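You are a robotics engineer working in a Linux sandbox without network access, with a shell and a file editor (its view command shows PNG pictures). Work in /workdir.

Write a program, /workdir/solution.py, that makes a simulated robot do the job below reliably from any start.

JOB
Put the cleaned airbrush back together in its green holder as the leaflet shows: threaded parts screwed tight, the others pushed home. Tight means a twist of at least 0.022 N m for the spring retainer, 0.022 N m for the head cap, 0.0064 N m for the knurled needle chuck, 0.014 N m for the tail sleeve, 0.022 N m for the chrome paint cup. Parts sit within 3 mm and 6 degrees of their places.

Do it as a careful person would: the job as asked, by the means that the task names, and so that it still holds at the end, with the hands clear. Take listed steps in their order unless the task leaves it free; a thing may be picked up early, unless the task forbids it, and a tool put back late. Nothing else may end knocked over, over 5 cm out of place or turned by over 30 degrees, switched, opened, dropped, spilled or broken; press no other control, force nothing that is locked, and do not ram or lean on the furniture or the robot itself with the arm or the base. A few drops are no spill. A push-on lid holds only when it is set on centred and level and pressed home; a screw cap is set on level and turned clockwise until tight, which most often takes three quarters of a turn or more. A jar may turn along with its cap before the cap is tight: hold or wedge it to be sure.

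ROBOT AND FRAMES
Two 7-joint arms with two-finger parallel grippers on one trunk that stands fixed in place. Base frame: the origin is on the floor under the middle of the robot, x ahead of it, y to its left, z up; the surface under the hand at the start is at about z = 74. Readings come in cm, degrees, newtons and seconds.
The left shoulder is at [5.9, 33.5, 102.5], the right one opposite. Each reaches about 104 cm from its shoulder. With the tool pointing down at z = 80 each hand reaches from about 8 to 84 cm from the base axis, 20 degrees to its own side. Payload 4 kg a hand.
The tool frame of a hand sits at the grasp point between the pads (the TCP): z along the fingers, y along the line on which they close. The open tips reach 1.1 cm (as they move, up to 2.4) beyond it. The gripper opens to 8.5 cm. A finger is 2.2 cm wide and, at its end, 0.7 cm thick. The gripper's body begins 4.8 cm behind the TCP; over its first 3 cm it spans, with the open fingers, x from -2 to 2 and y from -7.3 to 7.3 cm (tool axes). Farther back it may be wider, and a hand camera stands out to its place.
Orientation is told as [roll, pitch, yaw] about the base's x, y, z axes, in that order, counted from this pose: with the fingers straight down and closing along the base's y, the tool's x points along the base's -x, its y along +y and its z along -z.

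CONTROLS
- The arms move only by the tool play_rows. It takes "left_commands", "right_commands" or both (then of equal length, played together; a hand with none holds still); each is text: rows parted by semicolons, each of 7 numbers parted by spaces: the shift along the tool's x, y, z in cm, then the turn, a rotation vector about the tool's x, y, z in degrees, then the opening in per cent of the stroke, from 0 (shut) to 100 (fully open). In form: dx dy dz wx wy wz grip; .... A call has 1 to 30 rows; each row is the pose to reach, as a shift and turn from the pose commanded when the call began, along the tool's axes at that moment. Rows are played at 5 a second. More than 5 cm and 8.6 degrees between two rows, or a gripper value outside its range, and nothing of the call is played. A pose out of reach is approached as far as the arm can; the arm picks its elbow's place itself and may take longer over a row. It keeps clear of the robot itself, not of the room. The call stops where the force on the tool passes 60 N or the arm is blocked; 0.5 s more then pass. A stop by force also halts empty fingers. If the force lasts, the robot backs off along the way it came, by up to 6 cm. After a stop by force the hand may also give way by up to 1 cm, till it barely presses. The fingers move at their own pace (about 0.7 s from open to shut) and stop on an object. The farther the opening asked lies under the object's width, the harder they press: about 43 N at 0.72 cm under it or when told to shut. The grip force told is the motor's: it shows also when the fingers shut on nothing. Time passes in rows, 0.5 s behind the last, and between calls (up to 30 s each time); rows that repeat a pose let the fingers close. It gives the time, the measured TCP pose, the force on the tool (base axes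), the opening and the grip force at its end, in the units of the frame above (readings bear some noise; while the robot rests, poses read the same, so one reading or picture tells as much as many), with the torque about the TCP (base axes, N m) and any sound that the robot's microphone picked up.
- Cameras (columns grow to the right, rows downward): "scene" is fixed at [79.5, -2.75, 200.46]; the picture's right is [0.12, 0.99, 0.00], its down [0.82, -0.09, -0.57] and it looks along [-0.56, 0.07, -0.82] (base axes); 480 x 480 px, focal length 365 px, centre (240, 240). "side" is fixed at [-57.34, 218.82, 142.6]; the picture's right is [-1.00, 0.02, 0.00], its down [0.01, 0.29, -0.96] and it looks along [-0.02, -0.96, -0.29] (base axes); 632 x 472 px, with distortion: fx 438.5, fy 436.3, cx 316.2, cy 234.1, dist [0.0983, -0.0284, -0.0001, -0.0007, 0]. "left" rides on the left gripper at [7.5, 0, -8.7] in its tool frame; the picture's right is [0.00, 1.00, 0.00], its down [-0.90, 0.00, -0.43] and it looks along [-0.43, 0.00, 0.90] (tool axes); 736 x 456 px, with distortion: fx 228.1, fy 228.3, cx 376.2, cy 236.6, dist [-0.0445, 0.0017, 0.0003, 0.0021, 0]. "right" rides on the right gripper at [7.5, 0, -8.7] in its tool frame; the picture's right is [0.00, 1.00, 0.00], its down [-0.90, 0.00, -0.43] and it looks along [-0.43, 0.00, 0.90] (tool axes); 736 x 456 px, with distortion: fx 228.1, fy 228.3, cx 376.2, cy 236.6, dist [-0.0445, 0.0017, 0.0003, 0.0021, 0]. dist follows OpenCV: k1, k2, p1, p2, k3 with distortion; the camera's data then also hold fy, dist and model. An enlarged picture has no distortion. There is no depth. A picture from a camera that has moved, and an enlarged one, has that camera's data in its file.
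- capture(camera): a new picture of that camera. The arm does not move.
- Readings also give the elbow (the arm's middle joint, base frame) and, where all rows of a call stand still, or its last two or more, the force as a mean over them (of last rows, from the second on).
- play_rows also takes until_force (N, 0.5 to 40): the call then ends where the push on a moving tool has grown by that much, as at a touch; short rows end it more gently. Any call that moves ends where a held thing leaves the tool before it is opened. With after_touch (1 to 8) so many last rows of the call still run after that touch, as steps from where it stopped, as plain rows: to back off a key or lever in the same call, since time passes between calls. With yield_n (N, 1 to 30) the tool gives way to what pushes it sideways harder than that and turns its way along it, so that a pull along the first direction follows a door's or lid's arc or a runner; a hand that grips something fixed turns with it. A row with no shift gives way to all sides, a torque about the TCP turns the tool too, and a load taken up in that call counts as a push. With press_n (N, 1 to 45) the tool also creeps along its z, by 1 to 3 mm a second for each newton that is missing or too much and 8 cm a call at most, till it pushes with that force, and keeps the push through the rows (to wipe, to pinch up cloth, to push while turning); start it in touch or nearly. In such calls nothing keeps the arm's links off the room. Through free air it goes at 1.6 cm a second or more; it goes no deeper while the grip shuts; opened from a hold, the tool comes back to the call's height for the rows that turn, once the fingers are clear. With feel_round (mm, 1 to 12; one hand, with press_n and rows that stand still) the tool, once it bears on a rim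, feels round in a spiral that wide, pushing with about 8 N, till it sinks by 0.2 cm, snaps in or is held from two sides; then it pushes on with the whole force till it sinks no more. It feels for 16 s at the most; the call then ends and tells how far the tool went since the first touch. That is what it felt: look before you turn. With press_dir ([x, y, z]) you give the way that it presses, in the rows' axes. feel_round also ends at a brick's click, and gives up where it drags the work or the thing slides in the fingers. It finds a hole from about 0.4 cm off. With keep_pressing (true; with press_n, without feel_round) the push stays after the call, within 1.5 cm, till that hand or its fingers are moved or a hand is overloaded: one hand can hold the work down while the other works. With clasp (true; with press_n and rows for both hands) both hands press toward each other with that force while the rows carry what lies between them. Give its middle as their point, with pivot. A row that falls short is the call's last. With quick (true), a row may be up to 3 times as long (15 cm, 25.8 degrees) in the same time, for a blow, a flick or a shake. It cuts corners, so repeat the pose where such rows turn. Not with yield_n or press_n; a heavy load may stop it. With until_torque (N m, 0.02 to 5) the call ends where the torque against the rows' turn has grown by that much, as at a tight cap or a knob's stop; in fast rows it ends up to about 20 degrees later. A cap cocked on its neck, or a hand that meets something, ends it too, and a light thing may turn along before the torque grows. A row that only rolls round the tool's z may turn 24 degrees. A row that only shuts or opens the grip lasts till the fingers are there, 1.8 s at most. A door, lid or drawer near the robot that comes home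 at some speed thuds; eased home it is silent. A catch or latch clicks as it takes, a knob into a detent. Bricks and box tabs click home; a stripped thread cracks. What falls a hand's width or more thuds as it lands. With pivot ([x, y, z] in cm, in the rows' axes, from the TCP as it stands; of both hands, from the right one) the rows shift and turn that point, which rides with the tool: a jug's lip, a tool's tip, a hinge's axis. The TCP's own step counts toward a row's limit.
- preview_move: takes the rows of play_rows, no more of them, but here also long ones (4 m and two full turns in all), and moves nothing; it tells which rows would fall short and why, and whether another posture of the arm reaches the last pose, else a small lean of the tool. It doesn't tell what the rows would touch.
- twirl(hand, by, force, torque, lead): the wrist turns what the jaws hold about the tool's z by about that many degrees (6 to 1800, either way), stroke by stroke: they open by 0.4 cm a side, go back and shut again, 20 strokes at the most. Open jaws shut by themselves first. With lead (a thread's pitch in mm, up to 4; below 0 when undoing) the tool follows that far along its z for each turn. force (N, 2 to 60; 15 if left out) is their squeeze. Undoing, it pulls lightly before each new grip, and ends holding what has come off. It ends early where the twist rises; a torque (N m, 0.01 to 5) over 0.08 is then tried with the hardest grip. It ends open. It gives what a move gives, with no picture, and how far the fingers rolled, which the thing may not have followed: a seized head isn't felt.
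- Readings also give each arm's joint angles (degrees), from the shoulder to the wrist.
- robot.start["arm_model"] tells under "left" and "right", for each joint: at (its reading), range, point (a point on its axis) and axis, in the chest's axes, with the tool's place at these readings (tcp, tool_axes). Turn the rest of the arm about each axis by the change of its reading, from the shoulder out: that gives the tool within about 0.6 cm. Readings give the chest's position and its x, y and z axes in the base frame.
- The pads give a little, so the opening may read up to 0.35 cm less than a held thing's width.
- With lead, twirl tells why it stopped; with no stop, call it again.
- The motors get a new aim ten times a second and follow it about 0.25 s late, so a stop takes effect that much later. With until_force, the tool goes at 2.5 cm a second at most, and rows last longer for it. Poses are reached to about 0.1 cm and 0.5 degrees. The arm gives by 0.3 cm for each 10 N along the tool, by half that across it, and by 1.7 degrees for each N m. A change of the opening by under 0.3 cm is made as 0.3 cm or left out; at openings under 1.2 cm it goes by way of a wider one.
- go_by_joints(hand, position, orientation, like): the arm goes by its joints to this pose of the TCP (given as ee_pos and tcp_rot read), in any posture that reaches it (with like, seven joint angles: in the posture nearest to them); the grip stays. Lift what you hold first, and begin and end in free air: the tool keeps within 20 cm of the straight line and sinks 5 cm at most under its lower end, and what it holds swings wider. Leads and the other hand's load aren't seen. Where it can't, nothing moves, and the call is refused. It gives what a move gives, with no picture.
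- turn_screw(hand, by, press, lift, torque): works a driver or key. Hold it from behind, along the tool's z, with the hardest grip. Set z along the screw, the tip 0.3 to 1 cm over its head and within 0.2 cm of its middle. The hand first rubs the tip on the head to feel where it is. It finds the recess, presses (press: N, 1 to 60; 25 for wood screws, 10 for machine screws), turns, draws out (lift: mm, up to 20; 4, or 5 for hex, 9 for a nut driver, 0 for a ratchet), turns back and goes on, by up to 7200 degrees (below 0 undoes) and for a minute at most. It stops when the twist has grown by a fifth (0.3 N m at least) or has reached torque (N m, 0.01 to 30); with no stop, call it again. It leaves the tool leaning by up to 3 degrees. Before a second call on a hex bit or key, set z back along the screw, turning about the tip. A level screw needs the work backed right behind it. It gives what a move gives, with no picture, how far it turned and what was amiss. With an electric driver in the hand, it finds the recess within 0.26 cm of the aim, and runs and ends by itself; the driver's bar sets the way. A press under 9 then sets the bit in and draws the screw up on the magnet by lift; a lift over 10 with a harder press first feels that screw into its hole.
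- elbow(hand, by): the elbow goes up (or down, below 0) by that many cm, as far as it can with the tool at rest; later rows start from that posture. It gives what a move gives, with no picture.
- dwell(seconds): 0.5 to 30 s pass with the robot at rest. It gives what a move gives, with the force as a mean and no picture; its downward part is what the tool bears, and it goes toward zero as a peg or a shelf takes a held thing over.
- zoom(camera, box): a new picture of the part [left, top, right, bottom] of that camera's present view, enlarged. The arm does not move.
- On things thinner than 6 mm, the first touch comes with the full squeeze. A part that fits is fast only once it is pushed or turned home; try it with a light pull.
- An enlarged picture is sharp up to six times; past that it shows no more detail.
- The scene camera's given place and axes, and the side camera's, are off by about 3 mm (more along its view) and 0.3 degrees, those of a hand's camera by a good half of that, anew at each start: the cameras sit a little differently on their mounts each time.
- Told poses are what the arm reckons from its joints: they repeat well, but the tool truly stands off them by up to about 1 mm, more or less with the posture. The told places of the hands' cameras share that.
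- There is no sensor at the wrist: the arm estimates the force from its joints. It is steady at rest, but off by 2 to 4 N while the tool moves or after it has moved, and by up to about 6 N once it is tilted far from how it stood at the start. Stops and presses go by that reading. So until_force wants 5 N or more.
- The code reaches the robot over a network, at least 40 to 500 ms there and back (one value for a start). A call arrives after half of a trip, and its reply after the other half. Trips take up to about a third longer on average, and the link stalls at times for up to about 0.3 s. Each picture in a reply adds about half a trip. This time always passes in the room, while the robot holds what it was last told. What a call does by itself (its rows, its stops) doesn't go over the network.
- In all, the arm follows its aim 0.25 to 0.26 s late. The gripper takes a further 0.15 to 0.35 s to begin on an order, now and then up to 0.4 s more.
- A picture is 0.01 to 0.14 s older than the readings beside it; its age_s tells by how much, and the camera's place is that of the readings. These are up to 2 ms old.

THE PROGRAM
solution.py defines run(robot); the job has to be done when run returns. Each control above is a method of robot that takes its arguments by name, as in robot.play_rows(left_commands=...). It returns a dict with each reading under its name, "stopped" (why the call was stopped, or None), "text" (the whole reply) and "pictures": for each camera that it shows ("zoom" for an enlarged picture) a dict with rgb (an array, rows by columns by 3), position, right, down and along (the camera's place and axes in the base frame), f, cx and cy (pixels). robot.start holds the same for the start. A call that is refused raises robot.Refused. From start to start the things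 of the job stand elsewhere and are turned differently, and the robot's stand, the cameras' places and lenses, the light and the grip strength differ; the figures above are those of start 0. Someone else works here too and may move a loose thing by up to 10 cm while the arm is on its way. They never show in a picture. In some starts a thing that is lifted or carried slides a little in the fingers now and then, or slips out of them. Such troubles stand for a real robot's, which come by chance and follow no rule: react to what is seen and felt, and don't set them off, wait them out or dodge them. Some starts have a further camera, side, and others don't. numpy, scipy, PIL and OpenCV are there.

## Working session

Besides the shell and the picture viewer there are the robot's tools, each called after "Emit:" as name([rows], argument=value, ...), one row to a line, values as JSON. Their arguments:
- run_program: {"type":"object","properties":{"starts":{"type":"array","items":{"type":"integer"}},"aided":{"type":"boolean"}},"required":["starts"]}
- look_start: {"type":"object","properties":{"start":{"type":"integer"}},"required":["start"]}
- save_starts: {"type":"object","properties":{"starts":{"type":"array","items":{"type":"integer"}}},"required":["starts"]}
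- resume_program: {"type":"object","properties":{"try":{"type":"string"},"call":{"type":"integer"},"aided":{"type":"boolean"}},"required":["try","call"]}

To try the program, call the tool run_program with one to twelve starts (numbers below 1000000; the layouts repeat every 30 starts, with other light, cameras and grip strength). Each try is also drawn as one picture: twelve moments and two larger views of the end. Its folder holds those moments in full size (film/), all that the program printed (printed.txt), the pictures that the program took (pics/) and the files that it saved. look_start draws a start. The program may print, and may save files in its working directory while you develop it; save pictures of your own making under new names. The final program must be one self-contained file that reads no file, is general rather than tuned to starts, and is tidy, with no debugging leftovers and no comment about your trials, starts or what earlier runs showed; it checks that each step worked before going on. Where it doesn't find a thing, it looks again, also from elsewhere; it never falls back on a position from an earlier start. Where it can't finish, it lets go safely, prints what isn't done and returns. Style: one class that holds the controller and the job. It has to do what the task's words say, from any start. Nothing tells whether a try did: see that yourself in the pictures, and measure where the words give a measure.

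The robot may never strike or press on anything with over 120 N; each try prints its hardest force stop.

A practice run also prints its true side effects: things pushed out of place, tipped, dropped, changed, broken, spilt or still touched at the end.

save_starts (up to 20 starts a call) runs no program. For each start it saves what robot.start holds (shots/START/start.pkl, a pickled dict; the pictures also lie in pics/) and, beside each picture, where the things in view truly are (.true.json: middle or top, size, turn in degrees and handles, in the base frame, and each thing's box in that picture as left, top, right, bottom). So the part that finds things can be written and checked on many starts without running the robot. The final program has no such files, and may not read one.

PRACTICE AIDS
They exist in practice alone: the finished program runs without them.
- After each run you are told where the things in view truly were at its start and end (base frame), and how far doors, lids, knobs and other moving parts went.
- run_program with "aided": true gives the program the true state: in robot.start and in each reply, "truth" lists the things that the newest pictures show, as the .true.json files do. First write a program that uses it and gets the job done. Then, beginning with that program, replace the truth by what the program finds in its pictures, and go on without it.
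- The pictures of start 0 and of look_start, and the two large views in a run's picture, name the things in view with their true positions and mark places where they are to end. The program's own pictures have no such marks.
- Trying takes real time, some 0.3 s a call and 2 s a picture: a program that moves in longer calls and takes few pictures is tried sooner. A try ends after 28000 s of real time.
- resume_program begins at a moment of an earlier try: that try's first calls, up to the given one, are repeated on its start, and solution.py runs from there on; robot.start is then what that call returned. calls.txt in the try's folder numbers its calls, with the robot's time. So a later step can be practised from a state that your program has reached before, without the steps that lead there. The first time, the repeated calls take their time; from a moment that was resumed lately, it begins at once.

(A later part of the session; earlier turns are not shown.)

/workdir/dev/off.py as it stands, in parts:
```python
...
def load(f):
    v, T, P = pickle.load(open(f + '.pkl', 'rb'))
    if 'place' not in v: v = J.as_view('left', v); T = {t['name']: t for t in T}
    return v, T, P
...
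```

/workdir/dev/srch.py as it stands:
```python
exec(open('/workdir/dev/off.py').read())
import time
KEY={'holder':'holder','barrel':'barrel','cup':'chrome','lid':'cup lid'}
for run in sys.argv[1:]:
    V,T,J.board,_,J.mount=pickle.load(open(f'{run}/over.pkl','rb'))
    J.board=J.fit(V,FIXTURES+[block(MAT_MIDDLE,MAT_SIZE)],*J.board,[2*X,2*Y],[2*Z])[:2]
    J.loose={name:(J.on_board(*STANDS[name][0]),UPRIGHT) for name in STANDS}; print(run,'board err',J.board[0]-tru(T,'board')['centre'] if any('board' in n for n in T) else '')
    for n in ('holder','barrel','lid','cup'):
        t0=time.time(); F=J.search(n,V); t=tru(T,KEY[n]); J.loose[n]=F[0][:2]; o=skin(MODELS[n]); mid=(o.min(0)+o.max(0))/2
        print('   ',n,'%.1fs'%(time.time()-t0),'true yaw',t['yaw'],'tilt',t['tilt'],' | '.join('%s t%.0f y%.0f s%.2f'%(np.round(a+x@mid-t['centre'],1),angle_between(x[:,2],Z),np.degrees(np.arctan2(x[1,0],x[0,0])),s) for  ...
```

```bash
cd /workdir && for r in 026 027 028 029 030 031 032 033 034 035 036 037 038 039 040 041 042 043; do echo "=== $r"; awk '/^def run/{f=1} f' runs/${r}_start7/solution.py | cut -c1-260; done | head -230
```

```text
=== 026
def run(robot):
    j = Dev(robot); j.opening = {L: 0, R: 1.92}
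    j.move(R, None, W); leave(j); j.travel(R, [40, -28, 100], frame(-Z, Y))
    j.settle(L, [33, -9.3, 83.92], frame(-Z, -Y), step=0.2); unsteady(j, L); j.tr('barrel', 'holder')
    j.travel(L, [36, 0, 97], frame(-Z, -Y)); j.move(L, [36, 0, 86], opening=4); j.settle(L, [36, 0, 82]); j.shot(L, [36, 0, 77], 6, 'noz_a')
    j.settle(L, [36, 5, 82]); j.shot(L, [36, 0, 77], 6, 'noz_b')
    j.settle(L, [44, 5, 82]); j.shot(L, [44, 0, 77], 6, 'cap_b')
    j.move(L, [44, 5, 97])
    pick(j, 'nozzle', (36.12, 0), 78.2, 1.25, 0.7, h=L)
    j.travel(L, [40, 20, 97], frame(-Z, -Y))
    steady(j, R)
    bring(j, 'nozzle', FRONT + Y * (0.5 + 0.65 + 2.42), L, WF, FRONT)
=== 027
def run(robot):
    j = Dev(robot); j.opening = {L: 1.9, R: 2}
    for z, op in ((79.33, 0.55), (79.2, 0.55), (79.05, 0.55), (79.2, 0.3), (79.2, 0)):
        j.settle(L, [35.98, 0, z]); j.say(L, f'--- {z} {op}')
        j.set_opening(L, op); j.move(L, rest=3); j.say(L, 'grip')
        j.move(L, j.aim[L][0] + Z * 0.4, step=0.1, rest=4); j.say(L, 'lift'); j.shot(L, [36, 0, 77.5], 6, f'a{z}_{op}'); j.tr('nozzle')
        j.move(L, j.aim[L][0] - Z * 0.4, step=0.1); j.set_opening(L, 1.9)
=== 028
def run(robot):
    j = Dev(robot); j.opening = {L: 0.3, R: 2}
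    j.move(L, j.aim[L][0] + Z * 3, step=0.5); j.shot(L, j.pose(L)[0] - Z * 2.4, 6, 'held'); j.move(L, [36, 0, 97])
    j.travel(L, [40, 20, 97], frame(-Z, -Y)); j.say(L)
    steady(j, R)
    bring(j, 'nozzle', FRONT + Y * (0.5 + 0.65 + 2.42), L, WF, FRONT)
    for a in (45, -45):
        j.settle(L, j.pose(L)[0], turn(Y, a) @ WF); j.shot(L, FRONT, 6, f'w{a}'); j.shot(R, FRONT, 6, f's{a}')
    j.settle(L, j.pose(L)[0], WF); j.shot(R, FRONT, 6, f's0')
=== 029
def run(robot):
    j = Dev(robot); j.opening = {L: 0.3, R: 0}
    creep(j, 'nozzle', 14, 0.2, 16, L, -Y)
    j.move(L, j.pose(L)[0]); j.set_opening(L, 2); j.move(L, j.aim[L][0] + Y * 2, step=0.5, rest=2); j.shot(R, FRONT + Y * 0.5, 6, 'noz_free'); j.tr('nozzle', 'barrel')
    leave(j, L, -Y)
    pick(j, 'cap', (44, 0), 78.4, 2.1, 1.2, h=L)
    bring(j, 'cap', FRONT + Y * (1.3 + 0.5 + 0.2 + 2.42), L, WF, FRONT)
    creep(j, 'cap', 14, 0.25, 8, L, -Y)
=== 030
def run(robot):
    j = Dev(robot); j.opening = {L: 0.3, R: 0}
    j.move(L, j.aim[L][0] + Y * 0.15, rest=2); j.say(L, 'eased'); P = j.pose(L)[0]
    j.set_opening(L, 1.6); j.move(L, j.aim[L][0] + Y * 0.9, step=0.5, rest=2); j.set_opening(L, 0.5); j.move(L, rest=2); j.say(L, 'narrow'); j.shot(R, FRONT + Y * 0.5, 6, 'narrow')
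    creep(j, 'nozzle', 14, 0.2, 16, L, -Y)
    j.move(L, j.aim[L][0] + Y * 2, step=0.3, rest=2); j.shot(R, FRONT + Y * 0.5, 6, 'noz_free'); j.tr('nozzle', 'barrel')
    leave(j, L, -Y)
    pick(j, 'cap', (44, 0), 78.4, 1.9, 1.2, h=L)
    bring(j, 'cap', FRONT + Y * (1.3 + 0.5 + 0.2 + 2.42), L, WF, FRONT)
    creep(j, 'cap', 14, 0.25, 7, L, -Y)
=== 031
def run(robot):
    j = Dev(robot); j.opening = {L: 0.3, R: 0}
    P = np.array([32.96, -2.0, 82.02])
    for dx, dz in ((0, 0), (0, 0.08), (0, -0.08), (-0.08, 0), (0.06, 0)):
        j.settle(L, P + [dx, 0, dz], WF, within=0.02); j.say(L, f'--- {dx} {dz}'); j.shot(R, FRONT, 6, f's{dx}_{dz}')
        for k in range(3):
            j.move(L, j.aim[L][0] - Y * 0.35, step=0.1, rest=2); j.say(L); print('         R', j.pose(R)[0], j.force(R))
        j.shot(R, FRONT, 6, f't{dx}_{dz}')
        if j.sounds or j.force(L)[1] < 9: break
        j.move(L, P, step=0.2)
    creep(j, 'nozzle', 14, 0.2, 24, L, -Y)
=== 032
def run(robot):
    j = Dev(robot); j.opening = {L: 0.3, R: 0}
    P = np.array([32.9, -2.0, 82.08])
    j.settle(L, P, WF, within=0.02); j.say(L, 'start')
    j.move(L, j.aim[L][0] - Y * 0.8, step=0.1, rest=2); j.say(L, 'in'); j.tr('nozzle', 'barrel')
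    for a in (12, -12, 12, -12, 0):
        j.move(L, None, turn(Y, a) @ WF, swing=6, rest=1); j.say(L, 'roll'); j.tr('nozzle')
    j.shot(R, FRONT, 6, 'a')
    P1 = j.aim[L][0]
    j.play(L, [(P1 + 0.12 * np.array([np.cos(t), 0, np.sin(t)]), WF) for t in np.radians(np.arange(0, 720, 45))] + [(P1, WF)] * 3); j.say(L, 'circled'); j.tr('nozzle', 'barrel')
    j.shot(R, FRONT, 6, 'b')
    j.move(L, rest=3, press_n=14, feel_round=2); j.say(L, 'felt'); j.tr('nozzle', 'barrel')
    j.shot(R, FRONT, 6, 'c')
=== 033
def run(robot):
    j = Dev(robot); j.opening = {L: 0.3, R: 0}
    j.say(L, 'start'); j.say(R, 'start')
    j.aim[L] = (np.array([32.9, -2.85, 82.06]), WF)
    j.aim[L] = j.pose(L)
    for k in range(9):
        j.move(L, j.aim[L][0] - Y * 0.12, step=0.1, rest=2); j.say(L, 'in %d' % k); j.tr('nozzle', 'barrel')
        if k % 2 == 1:
            for a in (10, -10, 0):
                j.move(L, None, turn(Y, a) @ WF, swing=6, rest=1)
            j.say(L, 'rolled'); j.say(R, ''); j.shot(R, FRONT, 6, 'a%d' % k)
        if j.sounds or j.force(L)[1] > 34: break
    j.shot(R, FRONT, 6, 'z')
=== 034
def run(robot):
    j = Dev(robot); j.opening = {L: 0.3, R: 0}
    P = np.array([32.93, -2.0, 82.06])
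    j.settle(L, P, WF, within=0.02); j.say(L, 'start'); f0 = j.force(L)[1]
    j.move(L, j.aim[L][0] - Y * 0.75, step=0.1, rest=2); j.say(L, 'in'); j.tr('nozzle', 'barrel')
    for k in range(7):
        for a in (30, -30, 0):
            j.move(L, None, turn(Y, a) @ WF, swing=10, rest=1 if a else 3)
        j.say(L, 'rolled'); j.tr('nozzle')
        j.shot(R, FRONT, 6, 'a%d' % k)
        if j.sounds: break
        j.move(L, j.aim[L][0] - Y * np.clip((f0 + 9 + k - j.force(L)[1]) * 0.04, 0, 0.3), step=0.1, rest=2); j.say(L, 'in %d' % k)
    j.tr('nozzle', 'barrel')
    j.shot(R, FRONT, 6, 'z')
=== 035
def run(robot):
    j = Dev(robot); j.opening = {L: 0.3, R: 0}
    P = np.array([32.93, -2.0, 82.06])
    j.settle(L, P, WF, within=0.02); j.say(L, 'start'); f0 = j.force(L)[1]
    j.move(L, j.aim[L][0] - Y * 0.75, step=0.1, rest=2); j.say(L, 'in'); j.tr('nozzle', 'barrel')
    for a in (15, -15, 15, -15, 0):
        j.move(L, None, turn(Y, a) @ WF, swing=10, rest=1 if a else 3)
    j.say(L, 'rolled'); j.shot(R, FRONT, 6, 'a0')
    j.move(L, j.pose(L)[0], rest=1); j.set_opening(L, 1.6); j.shot(R, FRONT, 6, 'a1')
    j.move(L, j.aim[L][0] + Y * 2.0, step=0.5); j.set_opening(L, 0); j.shot(R, FRONT, 6, 'a2'); j.tr('nozzle', 'barrel')
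    j.settle(L, [32.93 + 0.3, -0.9, 82.06], WF); j.say(L, 'ready'); f0 = j.force(L)[1]
    for k in range(12):
        j.move(L, j.aim[L][0] - Y * 0.15, step=0.1, rest=2); j.say(L, 'in %d' % k); j.tr('nozzle')
        if k % 2: j.shot(R, FRONT, 6, 'b%d' % (k // 2))
        if j.sounds or j.force(L)[1] - f0 > 22: break
    j.tr('nozzle', 'barrel')
    j.shot(R, FRONT, 6, 'z')
=== 036
def run(robot):
    j = Dev(robot); j.opening = {L: 0.3, R: 0}
    j.move(L, j.aim[L][0] - Y * 0.6, step=0.3, rest=2); j.say(L, 'in')
    for k in range(8):
        for a in (10, -10, 10, -10, 0):
            j.move(L, None, turn(Y, a) @ WF, swing=10, rest=0 if a else 3)
        j.say(L, 'rolled'); j.say(R, '  '); j.tr('nozzle')
        j.shot(R, FRONT - Y * 0.5, 6, 'a%d' % k)
        if j.sounds: break
        j.move(L, j.aim[L][0] - Y * 0.12, step=0.1, rest=2); j.say(L, 'in %d' % k)
        if j.sounds: break
    j.tr('nozzle', 'barrel')
    j.move(L, j.pose(L)[0] + Y * 0.2, rest=1); j.set_opening(L, 1.6); j.move(L, j.aim[L][0] + Y * 2.0, step=0.5); j.shot(R, FRONT - Y * 0.5, 6, 'z'); j.tr('nozzle', 'barrel')
=== 037
def run(robot):
    j = Dev(robot); j.opening = {L: 1.6, R: 0}
    j.move(L, j.aim[L][0] + Y * 0.7); j.set_opening(L, 0)
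    j.settle(L, [33.0 + 0.22, -1.7, 81.9], WF); j.say(L, 'ready'); f0 = j.force(L)[1]
    for k in range(16):
        j.move(L, j.aim[L][0] - Y * 0.15, step=0.1, rest=2); j.say(L, 'in %d' % k); j.tr('nozzle')
        if k % 2: j.shot(R, FRONT - Y * 0.7, 6, 'b%d' % (k // 2))
        if j.sounds or j.force(L)[1] - f0 > 30: break
    j.tr('nozzle', 'barrel')
    j.shot(R, FRONT - Y * 0.7, 6, 'z')
=== 038
def run(robot):
    j = Dev(robot); j.opening = {L: 0.3, R: 0}
    j.move(L, j.aim[L][0] + Y * 0.25, step=0.3, rest=2); j.say(L, 'eased'); j.shot(R, FRONT - Y * 0.5, 6, 'a0')
    j.aim[L] = (j.pose(L)[0], WF); j.set_opening(L, 1.3); j.settle(L, j.pose(L)[0] + Y * 0.22, WF); j.say(L, 'open'); j.shot(R, FRONT - Y * 0.5, 6, 'a1')
    f0 = j.force(L)[1]
    j.set_opening(L, 0); j.say(L, 'regripped'); j.shot(R, FRONT - Y * 0.5, 6, 'a2')
    j.move(L, j.aim[L][0] - Y * 0.55, step=0.1, rest=2); j.say(L, 'in')
    for k in range(6):
        j.play(L, [(j.aim[L][0], turn(Y, a) @ WF) for a in (8, 8, 0, -8, -8, 0) * 3 + (0, 0)])
        j.say(L, 'rolled'); j.tr('nozzle')
        j.shot(R, FRONT - Y * 0.5, 6, 'b%d' % k)
        if j.sounds: break
        j.move(L, j.aim[L][0] - Y * 0.1, step=0.1, rest=2)
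        if j.sounds: break
    j.tr('nozzle', 'barrel')
    j.move(L, j.pose(L)[0] + Y * 0.2, rest=1); j.set_opening(L, 1.6); j.move(L, j.aim[L][0] + Y * 2.0, step=0.5); j.shot(R, FRONT - Y * 0.5, 6, 'z'); j.tr('nozzle', 'barrel')
=== 039
def run(robot):
    j = Dev(robot); j.opening = {L: 0.3, R: 0}
    j.move(L, j.aim[L][0] + Y * 0.9, step=0.3, rest=2); j.say(L, 'eased'); j.shot(R, FRONT - Y * 0.5, 6, 'a0')
    P = j.pose(L)[0]; j.set_opening(L, 1.3); j.settle(L, P + Y * 0.2, WF); j.say(L, 'open'); j.shot(R, FRONT - Y * 0.5, 6, 'a1')
    f0 = j.force(L)[1]
    j.set_opening(L, 0); j.say(L, 'regripped'); j.shot(R, FRONT - Y * 0.5, 6, 'a2')
    j.move(L, j.aim[L][0] - Y * 0.55, step=0.1, rest=2); j.say(L, 'in')
    for k in range(6):
        j.play(L, [(j.aim[L][0], turn(Y, a) @ WF) for a in (8, 8, 0, -8, -8, 0) * 3 + (0, 0)])
        j.say(L, 'rolled'); j.tr('nozzle')
        j.shot(R, FRONT - Y * 0.5, 6, 'b%d' % k)
        if j.sounds: break
        j.move(L, j.aim[L][0] - Y * 0.1, step=0.1, rest=2)
        if j.sounds: break
    j.tr('nozzle', 'barrel')
    j.move(L, j.aim[L][0] + Y * 0.8, rest=1); j.set_opening(L, 1.6); j.move(L, j.aim[L][0] + Y * 2.0, step=0.5); j.shot(R, FRONT - Y * 0.5, 6, 'z'); j.tr('nozzle', 'barrel')
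=== 040
def run(robot):
    j = Dev(robot); j.opening = {L: 1.6, R: 0}
    leave(j, L, -Y, 2.0, 1)
    pick(j, 'cap', (43.9, -0.1), 78.4, 1.8, 1.2, L)
    F = np.array([32.9, -5.5, 82.03])
    bring(j, 'cap', F + Y * 4.5, L, WF, F)
    creep(j, 'cap', 9, 0.25, 5, L, -Y)
    screw(j, 'head cap', 45, 12, 0.04, L, WF, F, shots=False)
    j.shot(R, F, 6, 'z'); j.tr('cap', 'barrel')
=== 041
def run(robot):
    j = Dev(robot); j.opening = {L: 2.0, R: 0}
    leave(j, L, -Y, 2.0, 4)
    j.travel(L, [48, 22, 98], frame(-Z, -Y))
    unsteady(j, R)
    for name, P, h in (('ring1', [35.8, 7, 75.5], L), ('ring2', [44.3, 7, 75.5], L), ('cup', [41.1, 6.9, 76], L), ('trig', [32.3, -23, 76], R), ('ret', [32.3, -30, 76], R), ('chuck', [39.4, -30, 77], R), ('tail', [46.3, -30, 78], R), ('needle', [39.4, -36.9, 8
        P = np.array(P); s = SIDE[h]
        A = frame([0.5, 0, -0.866], X) if name not in 'needle' else frame([0.5, 0, -0.866], X)
        A = frame([0.0, -s * 0.5, -0.866], Y * s)
        at = np.r_[P[:2] - A[:2, 2] * 6, 90 if name != 'needle' else 92]
        j.travel(h, at, A, splits=1); j.shot(h, P, 6, name)
    j.travel(R, [40, -20, 100], frame(-Z, Y))
=== 042
def run(robot):
    j = Dev(robot); j.opening = {L: 2.0, R: 3}
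    j.travel(L, [45, 30, 100], frame(-Z, -Y))
    j.travel(R, [32.8, -9.6, 95], frame(-Z, Y)); j.move(R, [32.8, -9.6, 86], opening=3.5)
    j.settle(R, [32.8, -9.6, 81.1]); j.set_opening(R, 0); j.say(R, 'column')
    j.move(R, [32.8, -9.6, 83], step=0.5, rest=2); j.say(R, 'lifted'); j.move(R, [30.8, -9.6, 83], step=1); j.move(R, [30.8, 1.3, 83], step=1.0); j.move(R, [30.8, 1.3, 81.0], step=0.2, rest=2); j.say(R, 'down'); j.set_opening(R, 3.5); j.move(R, [30.8, 1.3, 98]
    j.shot(R, [30.8, 1, 82], 4, 'moved'); j.tr('holder', 'barrel')
    j.travel(R, [39.3, -36.9, 98], frame(-Z, Y))
    S = np.array(j.truth['airbrush holder']['centre']); steady2(j, L, S)
    j.move(R, [39.3, -36.9, 92], opening=1.5); j.settle(R, [39.3, -36.9, 84.5]); j.shot(R, [39.3, -36.9, 83], 6, 'n_pick'); j.set_opening(R, 0); j.say(R, 'gripped'); j.shot(R, [39.3, -36.9, 81], 6, 'n_grip')
    j.move(R, [39.3, -36.9, 91], step=0.5, rest=2); j.say(R, 'lifted'); j.shot(R, [39.3, -36.9, 83], 6, 'n_held'); j.move(R, [39.3, -36.9, 104]); j.tr('long needle')
    END = np.array([S[0], S[1] - 4.75, 82.05])
    bring(j, 'long needle', END - Y * 10.3, R, WR, END); j.say(R, '', 1)
    for a in (45, -45, 0):
        j.settle(R, END - Y * 10.3, turn(Y, a) @ WR); j.shot(R, END, 6, 'w%d' % a); j.shot(L, END, 6, 's%d' % a)
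=== 043
def run(robot):
    j = Dev(robot); j.opening = {L: 0, R: 1.5}
    j.say(R, 'start'); j.look(R); j.tr('long needle')
    j.set_opening(R, 0); j.say(R, 'gripped'); j.move(R, rest=3); j.say(R, 'rest'); j.look(R); j.tr('long needle')
    for k in range(9):
        j.move(R, j.aim[R][0] + Z * 0.7, step=0.25, rest=2); j.say(R, 'up'); j.shot(R, [39.3, -36.9, 80], 6, 'u%d' % k); j.tr('long needle')
    j.move(R, j.aim[R][0] + Z * 10); j.look(R); j.say(R); j.tr('long needle')
```

```bash
cd /workdir && ls runs | head -24 | tr '\n' ' '; grep -l "heard" runs/*/printed.txt | tr '\n' ' '; for r in $(ls -d runs/0{08,09,10,11,12,13,14}_*); do echo "=== $r"; awk '/^def run/{f=1} f' $r/solution.py | cut -c1-230; done | head -120
```

```text
002_start1 003_start0 004_start0 005_start7 006_start7 007_start7 008_start7 009_start7 010_start7 011_start7 012_start7 013_start7 014_start7 015_start7 016_start7 017_start7 018_start7 019_start7 020_start7 021_start7 022_start7 023_start7 024_start7 025_start7 runs/010_start7/printed.txt runs/019_start7/printed.txt runs/026_start7/printed.txt runs/039_start7/printed.txt === runs/008_start7
def run(robot):
    b = B(robot); L, Rh = 'left', 'right'
    b.move(Rh, [45, -45, 105])
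    Y = rot([0,0,1], 180)
    b.joints(L, [36, -8, 100], Y @ R0); b.say(L, 'yawed')
    R = rot([0,1,0], 10) @ Y @ R0; ax = np.array([34.17, -11.5, 75.55]); off = np.array([0.0, 0, 1.0])
    p = ax - R @ off
    b.move(L, p + [0,0,12], R, grip=100); b.move(L, p + [0,0,2]); b.settle(L, p); b.say(L, 'at barrel')
    b.width(L, 6.5); b.say(L, 'gripped')
    q, Q = b.pose(L); off = Q.T @ (ax - q)
    b.move(L, p + [0,0,3], step=1); b.move(L, p + [0,0,14]); zoomat(b, L, b.cmd[L][0], 2.5, 'bar_held'); b.tr('barrel')
    R2 = rot([0,1,0], -90) @ R; tgt = np.array([43, -10.7, 81.9])
    b.move(L, tgt + [0,0,7] - R2 @ off, R2); b.say(L, 'turned')
    b.settle(L, tgt + [0,0,2.5] - R2 @ off); b.say(L, 'above'); zoomat(b, L, tgt, 2.5, 'bar_above'); b.tr('barrel', 'holder')
    for dz in (2.0, 1.5, 1.0, 0.6, 0.4, 0.2, 0.0, -0.2, -0.4, -0.6, -0.8, -1.0, -1.2):
        b.move(L, tgt + [0,0,dz] - R2 @ off, step=0.2, hold=2); b.say(L, 'dz %.1f' % dz)
        if b.last['left_wrist_force'][2] > 25: break
    zoomat(b, L, tgt, 2.5, 'bar_in'); b.tr('barrel', 'holder')
    for dz in (-0.4, 0, 0.2, 0.4, 0.6, 0.8, 1.0, 1.3):
        b.move(L, tgt + [0,0,dz] - R2 @ off, step=0.2, hold=2); b.say(L, 'dz %.1f' % dz)
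    zoomat(b, L, tgt, 2.5, 'bar_pull'); b.tr('barrel', 'holder')
=== runs/009_start7
def run(robot):
    b = B(robot); L, Rh = 'left', 'right'
    b.say(L,'resumed'); b.width(L, 8.5)
    p, R = b.pose(L); b.move(L, p + [-1, 0, 4], step=1); b.move(L, p + [-3, 0, 14]); b.move(L, [42, 22, 100], rot([0,0,1], 180) @ R0)
    b.move(Rh, [43, -11, 100], R0); zoomat(b, Rh, [43,-11,82], 5, 'rest'); b.tr('barrel', 'holder')
    b.width(Rh, 0.0); b.move(Rh, [43, -11.5, 85.6]); 
    b.move(Rh, [43, -11.5, 84], step=0.2, until_force=5); b.say(Rh, 'touch')
    for f in (15, 30, 44):
        b.move(Rh, b.cmd[Rh][0], hold=10, press_n=f); b.say(Rh, 'dz press')
    b.move(Rh, [43, -11.5, 88]); 
    R = rot([0,0,1], -90) @ R0
    b.move(Rh, [43, -11.0, 88], R, grip=40); b.settle(Rh, [43, -10.4, 83.8]); b.say(Rh, 'dz'); b.width(Rh, 0); b.say(Rh, 'gripped')
    for z in (84.0, 84.3, 84.6, 85.0):
        b.move(Rh, [43, -10.4, z], step=0.2, hold=2); b.say(Rh, 'dz %.1f' % z)
    zoomat(b, Rh, [43,-11,82], 3, 'pull'); b.tr('barrel', 'holder')
    b.move(Rh, [43, -10.4, 83.7], step=0.2, hold=2); b.width(Rh, 3); b.move(Rh, [43, -10.4, 92]); b.move(Rh, [40,-15,95], R0)
=== runs/010_start7
def run(robot):
    b = B(robot); L, Rh = 'left', 'right'
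    R = rot([0,0,1], 90) @ R0
    b.move(Rh, [43, -11.0, 90], R, grip=40); b.settle(Rh, [43, -10.4, 83.8]); b.say(Rh, 'dz'); b.width(Rh, 0); b.say(Rh, 'gripped')
    for z in (84.0, 84.3, 84.6, 85.0):
        b.move(Rh, [43, -10.4, z], step=0.2, hold=2); b.say(Rh, 'dz %.1f' % z)
    zoomat(b, Rh, [43,-11,82], 3, 'pull'); b.tr('barrel', 'holder')
    b.move(Rh, [43, -10.4, 83.7], step=0.2, hold=2); b.width(Rh, 3); b.move(Rh, [43, -10.4, 92]); 
    # trigger
    P = np.array([32.5, -23, 78.1]); b.move(Rh, [32.5, -23, 92], grip=30); b.settle(Rh, P + [0,0,1.9]); b.say(Rh, 'at trigger'); b.width(Rh, 0.8); b.say(Rh, 'gripped')
    q = b.pose(Rh)[0]; off = P - q
    for dz in (0.3, 0.6, 1.0, 2.0):
        b.move(Rh, q + [0,0,dz], step=0.3, hold=2); b.say(Rh, 'dz %.1f' % dz)
    b.move(Rh, q + [0,0,12]); T = np.array([43, -11.55, 82.95])
    b.move(Rh, T + [0,0,8] - off); b.settle(Rh, T + [0,0,2.3] - off); zoomat(b, Rh, T, 6, 'trig_above'); b.tr('trigger', 'barrel')
    b.move(L, [52, 0, 92], frame([-0.6,-0.6,-0.4],[0,0,1]), hold=2); zoomat(b, L, T, 6, 'trig_above_l')
    for dz in (2.0, 1.8, 1.6, 1.4, 1.2, 1.0, 0.8, 0.6, 0.4, 0.2):
        b.move(Rh, T + [0,0,dz] - off, step=0.2, hold=2); b.say(Rh, 'dz %.1f' % dz)
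        if b.last['right_wrist_force'][2] > 25: break
    zoomat(b, L, T, 6, 'trig_in_l'); b.tr('trigger', 'barrel')
    q = b.pose(Rh)[0]
    for dz in (0, 0.2, 0.4, 0.6, 0.8):
        b.move(Rh, q + [0,0,dz], step=0.2, hold=2); b.say(Rh, 'dz %.1f' % dz)
    zoomat(b, L, T, 6, 'trig_pull_l'); b.tr('trigger', 'barrel')
=== runs/011_start7
def run(robot):
    b = B(robot); np.set_printoptions(precision=0, suppress=True)
    Z = lambda d: rot([0,0,1], d) @ R0
    def mv(h, p, R, tag):
        try: b.move(h, p, R, hold=2)
        except SystemError: pass
        print(h, tag, np.array(b.last[h + '_joint angles']), np.array(b.last[h + '_elbow']))
    for h, s, o in (('right', 1, 'left'), ('left', -1, 'right')):
        b.joints(o, [45, 35 * s, 110], Z(180)); b.joints(h, [45, -25 * s, 105], Z(180), like=[0,30,0,90,0,60,0])
        for bx, by in ((40, -11.5), (42, 8.5), (57, 0)):
            print('board', bx, by)
            H = np.array([bx - 9.5, by + 2, 97])
            W = lambda t: frame([0, s, 0], [-np.sin(np.radians(t)), 0, np.cos(np.radians(t))])
            mv(h, [bx - 2.5, by - 18 * s, 97], Z(180), 'pick')
            mv(h, H + [0, -18 * s, 0], W(-90), 'far -90')
            mv(h, H + [0, -5 * s, 0], W(-45), 'near -45')
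            mv(h, H + [0, -5 * s, 0], W(-10), 'near -10')
            mv(h, H + [0, -5 * s, 0], W(20), 'near 20')
            mv(h, H + [0, -5 * s, 0], W(-90), 'near -90')
            mv(h, [bx - 2.5, by - 18 * s, 97], Z(180), 'pick')
    robot.capture(camera='scene')
=== runs/012_start7
def run(robot):
    j = Dev(robot); L, R = 'left', 'right'
    j.set_opening(R, 3.5); j.move(R, [43, -11.5, 90]); j.move(L, [48, 15, 100]); j.travel(L, [45, 20, 102], frame(-Z, X))
    j.settle(R, [43.0, -11.2, 81.1]); j.set_opening(R, 0); j.say(R, 'tube gripped')
    j.move(R, [43, -11.2, 81.8], step=0.3); j.move(R, [32.5, -9.2, 81.8], step=1.0); j.move(R, [32.5, -9.2, 81.0], step=0.2, rest=2); j.set_opening(R, 3.5); j.move(R, [32.5, -9.2, 98])
    j.shot(R, [32.5,-9.5,82], 4); j.tr('holder', 'barrel', 'trigger')
    j.travel(R, [39.5, -23, 97], frame(-Z, Y)); j.say(R, 'over tube', 1)
    j.travel(L, [32.5, -9.0, 97], frame(-Z, -Y)); j.move(L, [32.5, -9.0, 88], opening=3); j.settle(L, [32.5, -9.0, 83.9]); j.say(L, 'steady'); j.set_opening(L, 0); j.say(L, 'steady', 1)
    j.move(R, [39.5, -23, 86], opening=2); j.settle(R, [39.5, -23, 80.7]); j.shot(R, [39.5, -23, 78], 6, 'a_pick'); j.set_opening(R, 0); j.say(R, 'gripped'); j.shot(R, [39.5, -23, 78], 6, 'b_picked')
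    j.move(R, [39.5, -23, 83], step=0.5); j.move(R, [39.5, -23, 97]); 
    W = frame(Y, Z)
    j.travel(R, [38, -20, 96], W, 80); j.say(R, 'level', 1)
    j.move(R, [32.5, -20, 90]); j.settle(R, [32.5, -18.8, 82.05]); j.say(R, 'in line', 1)
    j.shot(R, [32.5, -13, 82], 6, 'c_line_r'); j.shot(L, [32.5, -13.5, 82], 5, 'd_line_l'); j.tr('barrel', 'tube')
    j.settle(R, [32.5, -18.8, 82.05], frame(Y, -X)); j.say(R, 'rolled', 1)
    j.shot(R, [32.5, -13, 82], 6, 'e_line_r'); j.shot(L, [32.5, -13.5, 82], 5, 'f_line_l'); j.tr('barrel', 'tube')
    j.settle(R, [32.5, -18.8, 82.05], W); j.say(R, 'back', 1)
=== runs/013_start7
def run(robot):
    j = Dev(robot); L, R = 'left', 'right'
    j.move(R, [39.5, -23, 86], opening=2); j.settle(R, [39.5, -23, 80.7]); j.shot(R, [39.5, -23, 78], 6, 'a_pick'); j.set_opening(R, 0); j.say(R, 'gripped'); j.shot(R, [39.5, -23, 78], 6, 'b_picked')
    j.move(R, [39.5, -23, 83], step=0.5); j.move(R, [39.5, -23, 97]); 
    W = frame(Y, Z)
    j.travel(R, [38, -24, 96], W, 80); j.say(R, 'level', 1)
    j.move(R, [33, -24, 88]); 
    j.travel(L, [33, -7.0, 97], frame(-Z, -Y)); j.move(L, [33, -9.3, 88], opening=3); j.settle(L, [33, -9.3, 83.9]); j.say(L, 'steady'); j.set_opening(L, 0); j.say(L, 'steady', 1)
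    j.settle(R, [33, -19.1, 82.05]); j.say(R, 'in line', 1)
    j.shot(R, [33, -13, 82], 6, 'c_line_r'); j.shot(L, [33, -13.5, 82], 5, 'd_line_l'); j.tr('barrel', 'tube')
    j.settle(R, [33, -19.1, 82.05], frame(Y, -X)); j.say(R, 'rolled', 1)
    j.shot(R, [33, -13, 82], 6, 'e_line_r'); j.shot(L, [33, -13.5, 82], 5, 'f_line_l'); j.tr('barrel', 'tube')
    j.settle(R, [33, -19.1, 82.05], W); j.say(R, 'back', 1)
=== runs/014_start7
def run(robot):
```

```bash
cd /workdir && cut -c1-170 runs/008_start7/printed.txt | sed -n 1,45p; echo; grep -v "^   >>" runs/039_start7/printed.txt | cut -c1-150 | head -30; grep ">>" runs/040_start7/printed.txt | cut -c1-220 | (head -3; tail -4); cut -c1-130 runs/040_start7/printed.txt | sed -n 1,22p
```

```text
yawed t 10.5 left [36.01, -8.0, 99.98] [0.1, -0.1, -179.9] F [0.3, -0.2, 1.5] T [0.18, 0.14, -0.15] w 8.53 0.0 q [76.0, 32.0, 38.6, 77.3, -19.9, 77.4, -37.5]
at barrel t 20.4 left [34.39, -11.47, 76.54] [0.0, -9.8, 180.0] F [0.6, 0.6, 1.8] T [0.13, 0.11, -0.05] w 8.53 0.0 q [68.4, 53.8, 28.5, 82.8, -35.5, 59.5, -27.5]
gripped t 21.8 left [34.37, -11.57, 76.51] [0.0, -9.7, 180.0] F [-0.01, 0.22, 1.22] T [0.13, 0.04, -0.13] w 7.6 43.8 q [68.5, 53.9, 28.5, 82.6, -35.5, 59.6, -27.7]
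      true bare airbrush barrel [32.7, -11.8, 89.5] 0.0 90 [88.8, 90.2]
turned t 31.1 left [42.08, -10.77, 89.07] [1.1, 80.0, -179.0] F [2.5, 4.2, -1.6] T [0.1, -0.01, -0.68] w 7.6 44.2 q [87.3, 58.0, 6.9, 106.7, 92.1, 72.9, -164.8]
above t 38.4 left [41.99, -10.75, 84.54] [1.0, 79.8, -179.1] F [3.3, 4.5, -0.3] T [0.03, 0.36, -0.54] w 7.6 43.7 q [87.2, 64.2, 6.6, 104.6, 92.5, 73.1, -169.0]
      true airbrush holder [43.0, -11.5, 78.5] -90.0 0 [74.9, 82.2]
      true bare airbrush barrel [43.0, -11.1, 82.9] 180.0 90 [80.9, 85.0]
dz 2.0 t 40.7 left [42.05, -10.81, 84.06] [0.9, 79.8, -179.2] F [2.02, 4.17, -1.51] T [0.0, 0.12, -0.61] w 7.6 43.7
dz 1.5 t 42.4 left [42.0, -10.79, 83.58] [0.8, 79.7, -179.3] F [1.3, 4.17, -0.84] T [-0.05, 0.23, -0.69] w 7.6 43.7
dz 1.0 t 44.2 left [42.03, -10.78, 83.06] [0.9, 79.8, -179.2] F [3.18, 4.42, -1.45] T [-0.17, 0.13, -0.8] w 7.6 43.7
dz 0.6 t 46.0 left [42.04, -10.78, 82.7] [0.9, 79.8, -179.2] F [2.92, 3.5, -0.18] T [-0.08, 0.28, -0.61] w 7.6 43.8
dz 0.4 t 47.3 left [42.05, -10.77, 82.49] [0.9, 79.8, -179.2] F [2.87, 4.71, -1.21] T [-0.05, 0.16, -0.85] w 7.6 43.4
dz 0.2 t 48.9 left [42.05, -10.79, 82.27] [1.0, 79.8, -179.1] F [3.01, 4.11, -1.12] T [0.02, 0.07, -0.73] w 7.6 43.6
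dz 0.0 t 50.5 left [42.04, -10.79, 82.26] [1.6, 79.9, -178.4] F [1.58, 5.09, 2.68] T [0.01, -0.07, -0.78] w 7.6 43.4
dz -0.2 t 52.0 left [42.04, -10.79, 82.26] [1.9, 80.0, -178.1] F [1.13, 5.49, 4.68] T [0.01, -0.04, -0.79] w 7.6 43.6
dz -0.4 t 53.6 left [42.03, -10.79, 82.26] [2.2, 80.2, -177.9] F [0.09, 6.33, 9.32] T [0.07, -0.05, -0.81] w 7.6 44.1
dz -0.6 t 55.0 left [42.05, -10.8, 82.25] [2.2, 80.4, -177.7] F [-0.57, 6.68, 12.69] T [0.14, -0.08, -0.75] w 7.6 43.4
dz -0.8 t 56.6 left [42.1, -10.8, 82.24] [2.2, 80.5, -177.7] F [-0.48, 6.66, 14.78] T [0.15, -0.12, -0.73] w 7.6 43.5
dz -1.0 t 58.2 left [42.1, -10.8, 82.23] [2.4, 80.8, -177.5] F [-0.07, 6.7, 18.07] T [0.18, -0.15, -0.77] w 7.6 43.7
dz -1.2 t 59.8 left [42.1, -10.82, 82.2] [3.2, 81.0, -176.7] F [-0.89, 7.23, 21.25] T [0.16, -0.21, -0.77] w 7.6 43.5
      true airbrush holder [43.0, -11.5, 78.5] -90.0 0 [74.9, 82.2]
      true bare airbrush barrel [43.1, -11.1, 80.6] 75.0 90 [78.6, 82.7]
dz -0.4 t 62.2 left [42.11, -10.84, 82.21] [2.0, 80.6, -177.9] F [2.16, 5.48, 8.18] T [-0.04, -0.16, -0.89] w 7.6 43.9
dz 0.0 t 64.1 left [42.12, -10.84, 82.22] [0.9, 80.4, -179.0] F [3.66, 4.67, 2.73] T [-0.03, -0.16, -0.92] w 7.6 44.6
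dz 0.2 t 65.6 left [42.05, -10.83, 82.23] [0.1, 80.2, -179.8] F [3.43, 4.93, 0.1] T [0.0, -0.08, -0.91] w 7.6 44.2
dz 0.4 t 67.2 left [42.06, -10.78, 82.46] [-0.1, 80.1, 179.9] F [3.48, 3.91, -2.89] T [0.01, -0.09, -0.69] w 7.6 44.0
dz 0.6 t 68.6 left [42.05, -10.79, 82.65] [-0.1, 80.1, 180.0] F [3.47, 3.55, -1.84] T [0.05, 0.16, -0.71] w 7.6 43.7
dz 0.8 t 70.2 left [42.07, -10.8, 82.86] [-0.1, 80.1, 180.0] F [3.02, 3.53, -1.86] T [0.12, -0.01, -0.64] w 7.6 43.8
dz 1.0 t 71.8 left [42.05, -10.77, 83.07] [-0.1, 80.1, 180.0] F [3.53, 4.25, -1.71] T [0.12, -0.04, -0.78] w 7.6 43.8
dz 1.3 t 73.4 left [42.05, -10.78, 83.38] [0.0, 80.1, -180.0] F [2.6, 4.27, -1.04] T [0.13, 0.02, -0.68] w 7.6 43.9
      true airbrush holder [43.0, -11.5, 78.5] -90.0 0 [74.9, 82.2]
      true bare airbrush barrel [43.0, -11.0, 81.8] -30.0 90 [79.7, 83.8]

eased #1 l [32.97, -3.18, 82.02] F [ 0.5  6.7 -0.6] T [0.63, -0.09, -0.72] w 0.68 39
open #7 l [32.97, -2.97, 82.03] F [3.9 6.2 0.4] T [0.35, -0.15, -0.87] w 1.27 0
regripped #9 l [32.94, -2.98, 82.03] F [3.1 6.5 0.6] T [0.43, -0.12, -0.89] w 0.68 44
in #11 l [32.96, -3.06, 82.03] F [ 1.3 18.8  3.1] T [0.42, -0.13, -1.02] w 0.68 43
rolled #12 l [32.97, -3.15, 82.06] F [ 0.5 16.3  2.8] T [0.55, -0.04, -0.65] w 0.68 44
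      true brass nozzle [33.0, -5.2, 82.0] 56.0 91
      true bare airbrush barrel [32.9, -9.8, 80.6] 178.0 90
      true brass nozzle [33.0, -5.2, 82.0] 56.0 91
      true bare airbrush barrel [32.9, -9.6, 80.6] 167.0 90
      true brass nozzle [32.9, -5.0, 82.0] 54.0 91
   >> 39 fingers rolled: 60.0 | strokes: 1
   >> 41 fingers rolled: 60.0 | strokes: 1
   >> 43 fingers rolled: 60.0 | strokes: 1
gripped #16 l [43.9, -0.08, 79.0] F [ 0.4 -0.2  0.8] T [0.11, 0.13, -0.1] w 1.15 44
lifted #17 l [43.92, -0.1, 82.06] F [ 0.3 -0.4  0.5] T [0.3, 0.13, -0.21] w 1.15 44
      true head cap [44.0, -0.1, 95.3] -90.0 0
in line #25 l [32.89, -1.02, 82.03] F [3.1 6.5 0.2] T [0.24, -0.03, -0.58] w 1.15 44
      true head cap [32.9, -2.7, 82.0] -74.0 90
0.25 #28 l [32.87, -1.23, 82.05] F [2.8 7.2 0.9] T [0.48, -0.05, -0.59] w 1.15 44
0.50 #29 l [32.86, -1.45, 82.06] F [3.2 6.6 0.3] T [0.48, -0.06, -0.67] w 1.15 43
0.75 #30 l [32.91, -1.75, 82.04] F [3.2 6.  2.3] T [0.65, -0.09, -0.65] w 1.15 44
1.00 #31 l [32.89, -1.97, 82.03] F [2.9 7.2 0.8] T [0.36, -0.05, -0.57] w 1.15 44
1.25 #32 l [32.91, -2.25, 82.03] F [3.7 8.  0.2] T [0.35, -0.01, -0.69] w 1.15 44
1.50 #33 l [32.92, -2.45, 82.02] F [4.  6.3 1.2] T [0.48, 0.02, -0.74] w 1.15 44
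1.75 #34 l [32.92, -2.69, 82.04] F [2.5 8.5 0.9] T [0.42, 0.0, -0.73] w 1.15 44
2.00 #35 l [32.86, -2.91, 82.04] F [1.9 8.2 0.8] T [0.37, 0.03, -0.83] w 1.15 44
2.25 #36 l [32.89, -3.01, 82.04] F [ 0.6 13.4  1.6] T [0.33, -0.03, -0.75] w 1.15 44
      true head cap [32.9, -4.7, 82.0] 95.0 90
   >> 39 fingers rolled: 60.0 | strokes: 1
    0 dt 6.6 roll 30 [32.82, -3.24, 82.1] 1.95 [32.8, -4.6, 82.0] 180.0
   >> 41 fingers rolled: 60.0 | strokes: 1
    1 dt 6.6 roll 30 [32.82, -3.21, 82.09] 1.92 [32.8, -4.6, 82.0] 180.0
   >> 43 fingers rolled: 60.0 | strokes: 1
    2 dt 6.6 roll 30 [32.83, -3.27, 82.05] 1.95 [32.8, -4.7, 82.0] -172.0
   >> 45 fingers rolled: 60.0 | strokes: 1
```

```bash
cd /workdir && timeout 550 python3 dev/srch.py runs/045_start7 runs/045_start0 runs/045_start4 2>&1 | cut -c1-220
```

```text
runs/045_start7 board err [ 0.12 -0.01 -1.8 ]
    holder 4.9s true yaw -90.0 tilt 0 [-0.  -0.1  0.1] t0 y-0 s0.60 | [ 0.2 -0.1  0.1] t0 y0 s0.58
    barrel 4.7s true yaw 0.0 tilt 89 [ 1.1 -0.4  0. ] t90 y-3 s0.44 | [0.6 0.3 0. ] t90 y-0 s0.41 | [19.7 -4.4  0. ] t90 y-179 s0.34
    lid 1.8s true yaw -143.0 tilt 0 [-0.4  0.3  0.1] t148 y136 s0.86 | [-0.1 -0.5  0.2] t163 y-180 s0.83 | [-11.4  -3.6   0.5] t82 y-166 s0.48
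    cup 1.1s true yaw 75.0 tilt 69 [ 11.3 -22.4   0.6] t2 y0 s0.81 | [-0.1  0.   0. ] t70 y-139 s0.68 | [ -8.7 -19.3   0.3] t93 y107 s0.68
runs/045_start0 board err [-0.06  0.02 -1.8 ]
    holder 4.9s true yaw -172.0 tilt 0 [-0.2  0.   0.1] t0 y-81 s0.67 | [-0.1 -0.1  0.1] t0 y-82 s0.58
    barrel 5.4s true yaw 0.0 tilt 89 [ 0.7 -0.2  0. ] t90 y-2 s0.49 | [0.5 0.7 0. ] t90 y0 s0.40 | [-5.7 -1.9 -0.9] t90 y10 s0.37
    lid 2.5s true yaw -154.0 tilt 0 [-0. -0.  0.] t3 y-8 s0.73 | [ -4.1 -29.9  -0.4] t78 y-144 s0.54 | [ -4.2 -29.3  -0.8] t128 y137 s0.52
    cup 1.4s true yaw -174.0 tilt 94 [ 0.4 -1.7  0. ] t101 y119 s0.70 | [ 0.4 -1.9  0. ] t100 y99 s0.62 | [ 11.3 -10.3   1.2] t38 y-9 s0.59
runs/045_start4 board err [ 0.06  0.11 -1.8 ]
    holder 4.8s true yaw 28.0 tilt 0 [0.  0.2 0.1] t0 y118 s0.74 | [0.1 0.1 0.1] t0 y117 s0.59
    barrel 4.3s true yaw 0.0 tilt 89 [ 0.7 -0.2  0. ] t90 y-3 s0.49 | [11.6 -1.2  0. ] t90 y-153 s0.42 | [0.7 0.8 0. ] t90 y0 s0.40
    lid 2.1s true yaw 67.0 tilt 128 [ 0.3 -0.2 -0.1] t141 y173 s0.81 | [6.3 7.2 1. ] t136 y127 s0.70 | [ 14.6 -26.3   1.1] t24 y97 s0.55
    cup 1.2s true yaw 140.0 tilt 69 [-0.   0.1  0. ] t72 y-28 s0.72 | [ 14.9 -26.1   0.3] t100 y126 s0.66 | [  3.  -22.8   0.3] t95 y117 s0.64
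```

```bash
cd /workdir && python3 - <<'E'
import json,glob
for s in (0,14,6,19):
    for t in json.load(open(glob.glob(f'shots/{s}/pics/*scene.true.json')[0])):
        if 'leaflet' in t['name'] or 'table' in t['name'] or 'bench' in t['name']: print(s,t)
E
cat runs/040_start7/printed.txt | tail -12 | cut -c1-250; cat runs/040_start7/calls.txt | tail -3; grep -h "stopped" runs/0[23]*/printed.txt | cut -c1-200 | sort | uniq | head
```

```text
   >> 65 fingers rolled: 60.0 | strokes: 1
    13 dt 7.8 roll 30 [32.79, -3.41, 82.06] 1.89 [32.8, -4.7, 82.0] -180.0
   >> 67 fingers rolled: 60.0 | strokes: 1
    14 dt 7.8 roll 30 [32.81, -3.36, 82.05] 1.95 [32.8, -4.7, 82.0] -173.0
   >> 69 fingers rolled: 60.0 | strokes: 1
    15 dt 7.8 roll 30 [32.78, -3.4, 82.1] 1.95 [32.8, -4.7, 82.0] 0.0
   >> 71 fingers rolled: 60.0 | strokes: 1
    16 dt 8.6 roll 30 [32.83, -3.41, 82.07] 1.89 [32.8, -4.7, 82.0] 0.0
   >> 73 fingers rolled: 28.0 | strokes: 2 | stopped: the twist at the wrist rose to the torque asked for
    17 dt 14.6 roll -19 [32.83, -3.43, 82.11] 2.01 [32.8, -4.7, 82.0] 0.0
      true bare airbrush barrel [32.8, -9.4, 80.6] 147.0 90
      true head cap [32.8, -4.7, 82.0] 0.0 90
639 1312.6 s play_rows
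640 1327.2 s twirl
641 1327.4 s zoom
    raise Trouble(reply["stopped"])
   >> 10 fingers rolled: 2.0 | strokes: 2 | stopped: the twist at the wrist rose to the torque asked for
   >> 12 fingers rolled: 1.0 | strokes: 2 | stopped: the twist at the wrist rose to the torque asked for
   >> 12 fingers rolled: 2.0 | strokes: 2 | stopped: the twist at the wrist rose to the torque asked for
   >> 14 fingers rolled: 2.0 | strokes: 2 | stopped: the twist at the wrist rose to the torque asked for
   >> 15 fingers rolled: 2.0 | strokes: 2 | stopped: the twist at the wrist rose to the torque asked for
   >> 16 fingers rolled: 0.0 | strokes: 2 | stopped: the twist at the wrist rose to the torque asked for
   >> 18 fingers rolled: 2.0 | strokes: 2 | stopped: the twist at the wrist rose to the torque asked for
   >> 21 fingers rolled: 2.0 | strokes: 2 | stopped: the twist at the wrist rose to the torque asked for
   >> 24 fingers rolled: 2.0 | strokes: 2 | stopped: the twist at the wrist rose to the torque asked forTraceback (most recent call last):
  File "<stdin>", line 4, in <module>
TypeError: string indices must be integers, not 'str'
```

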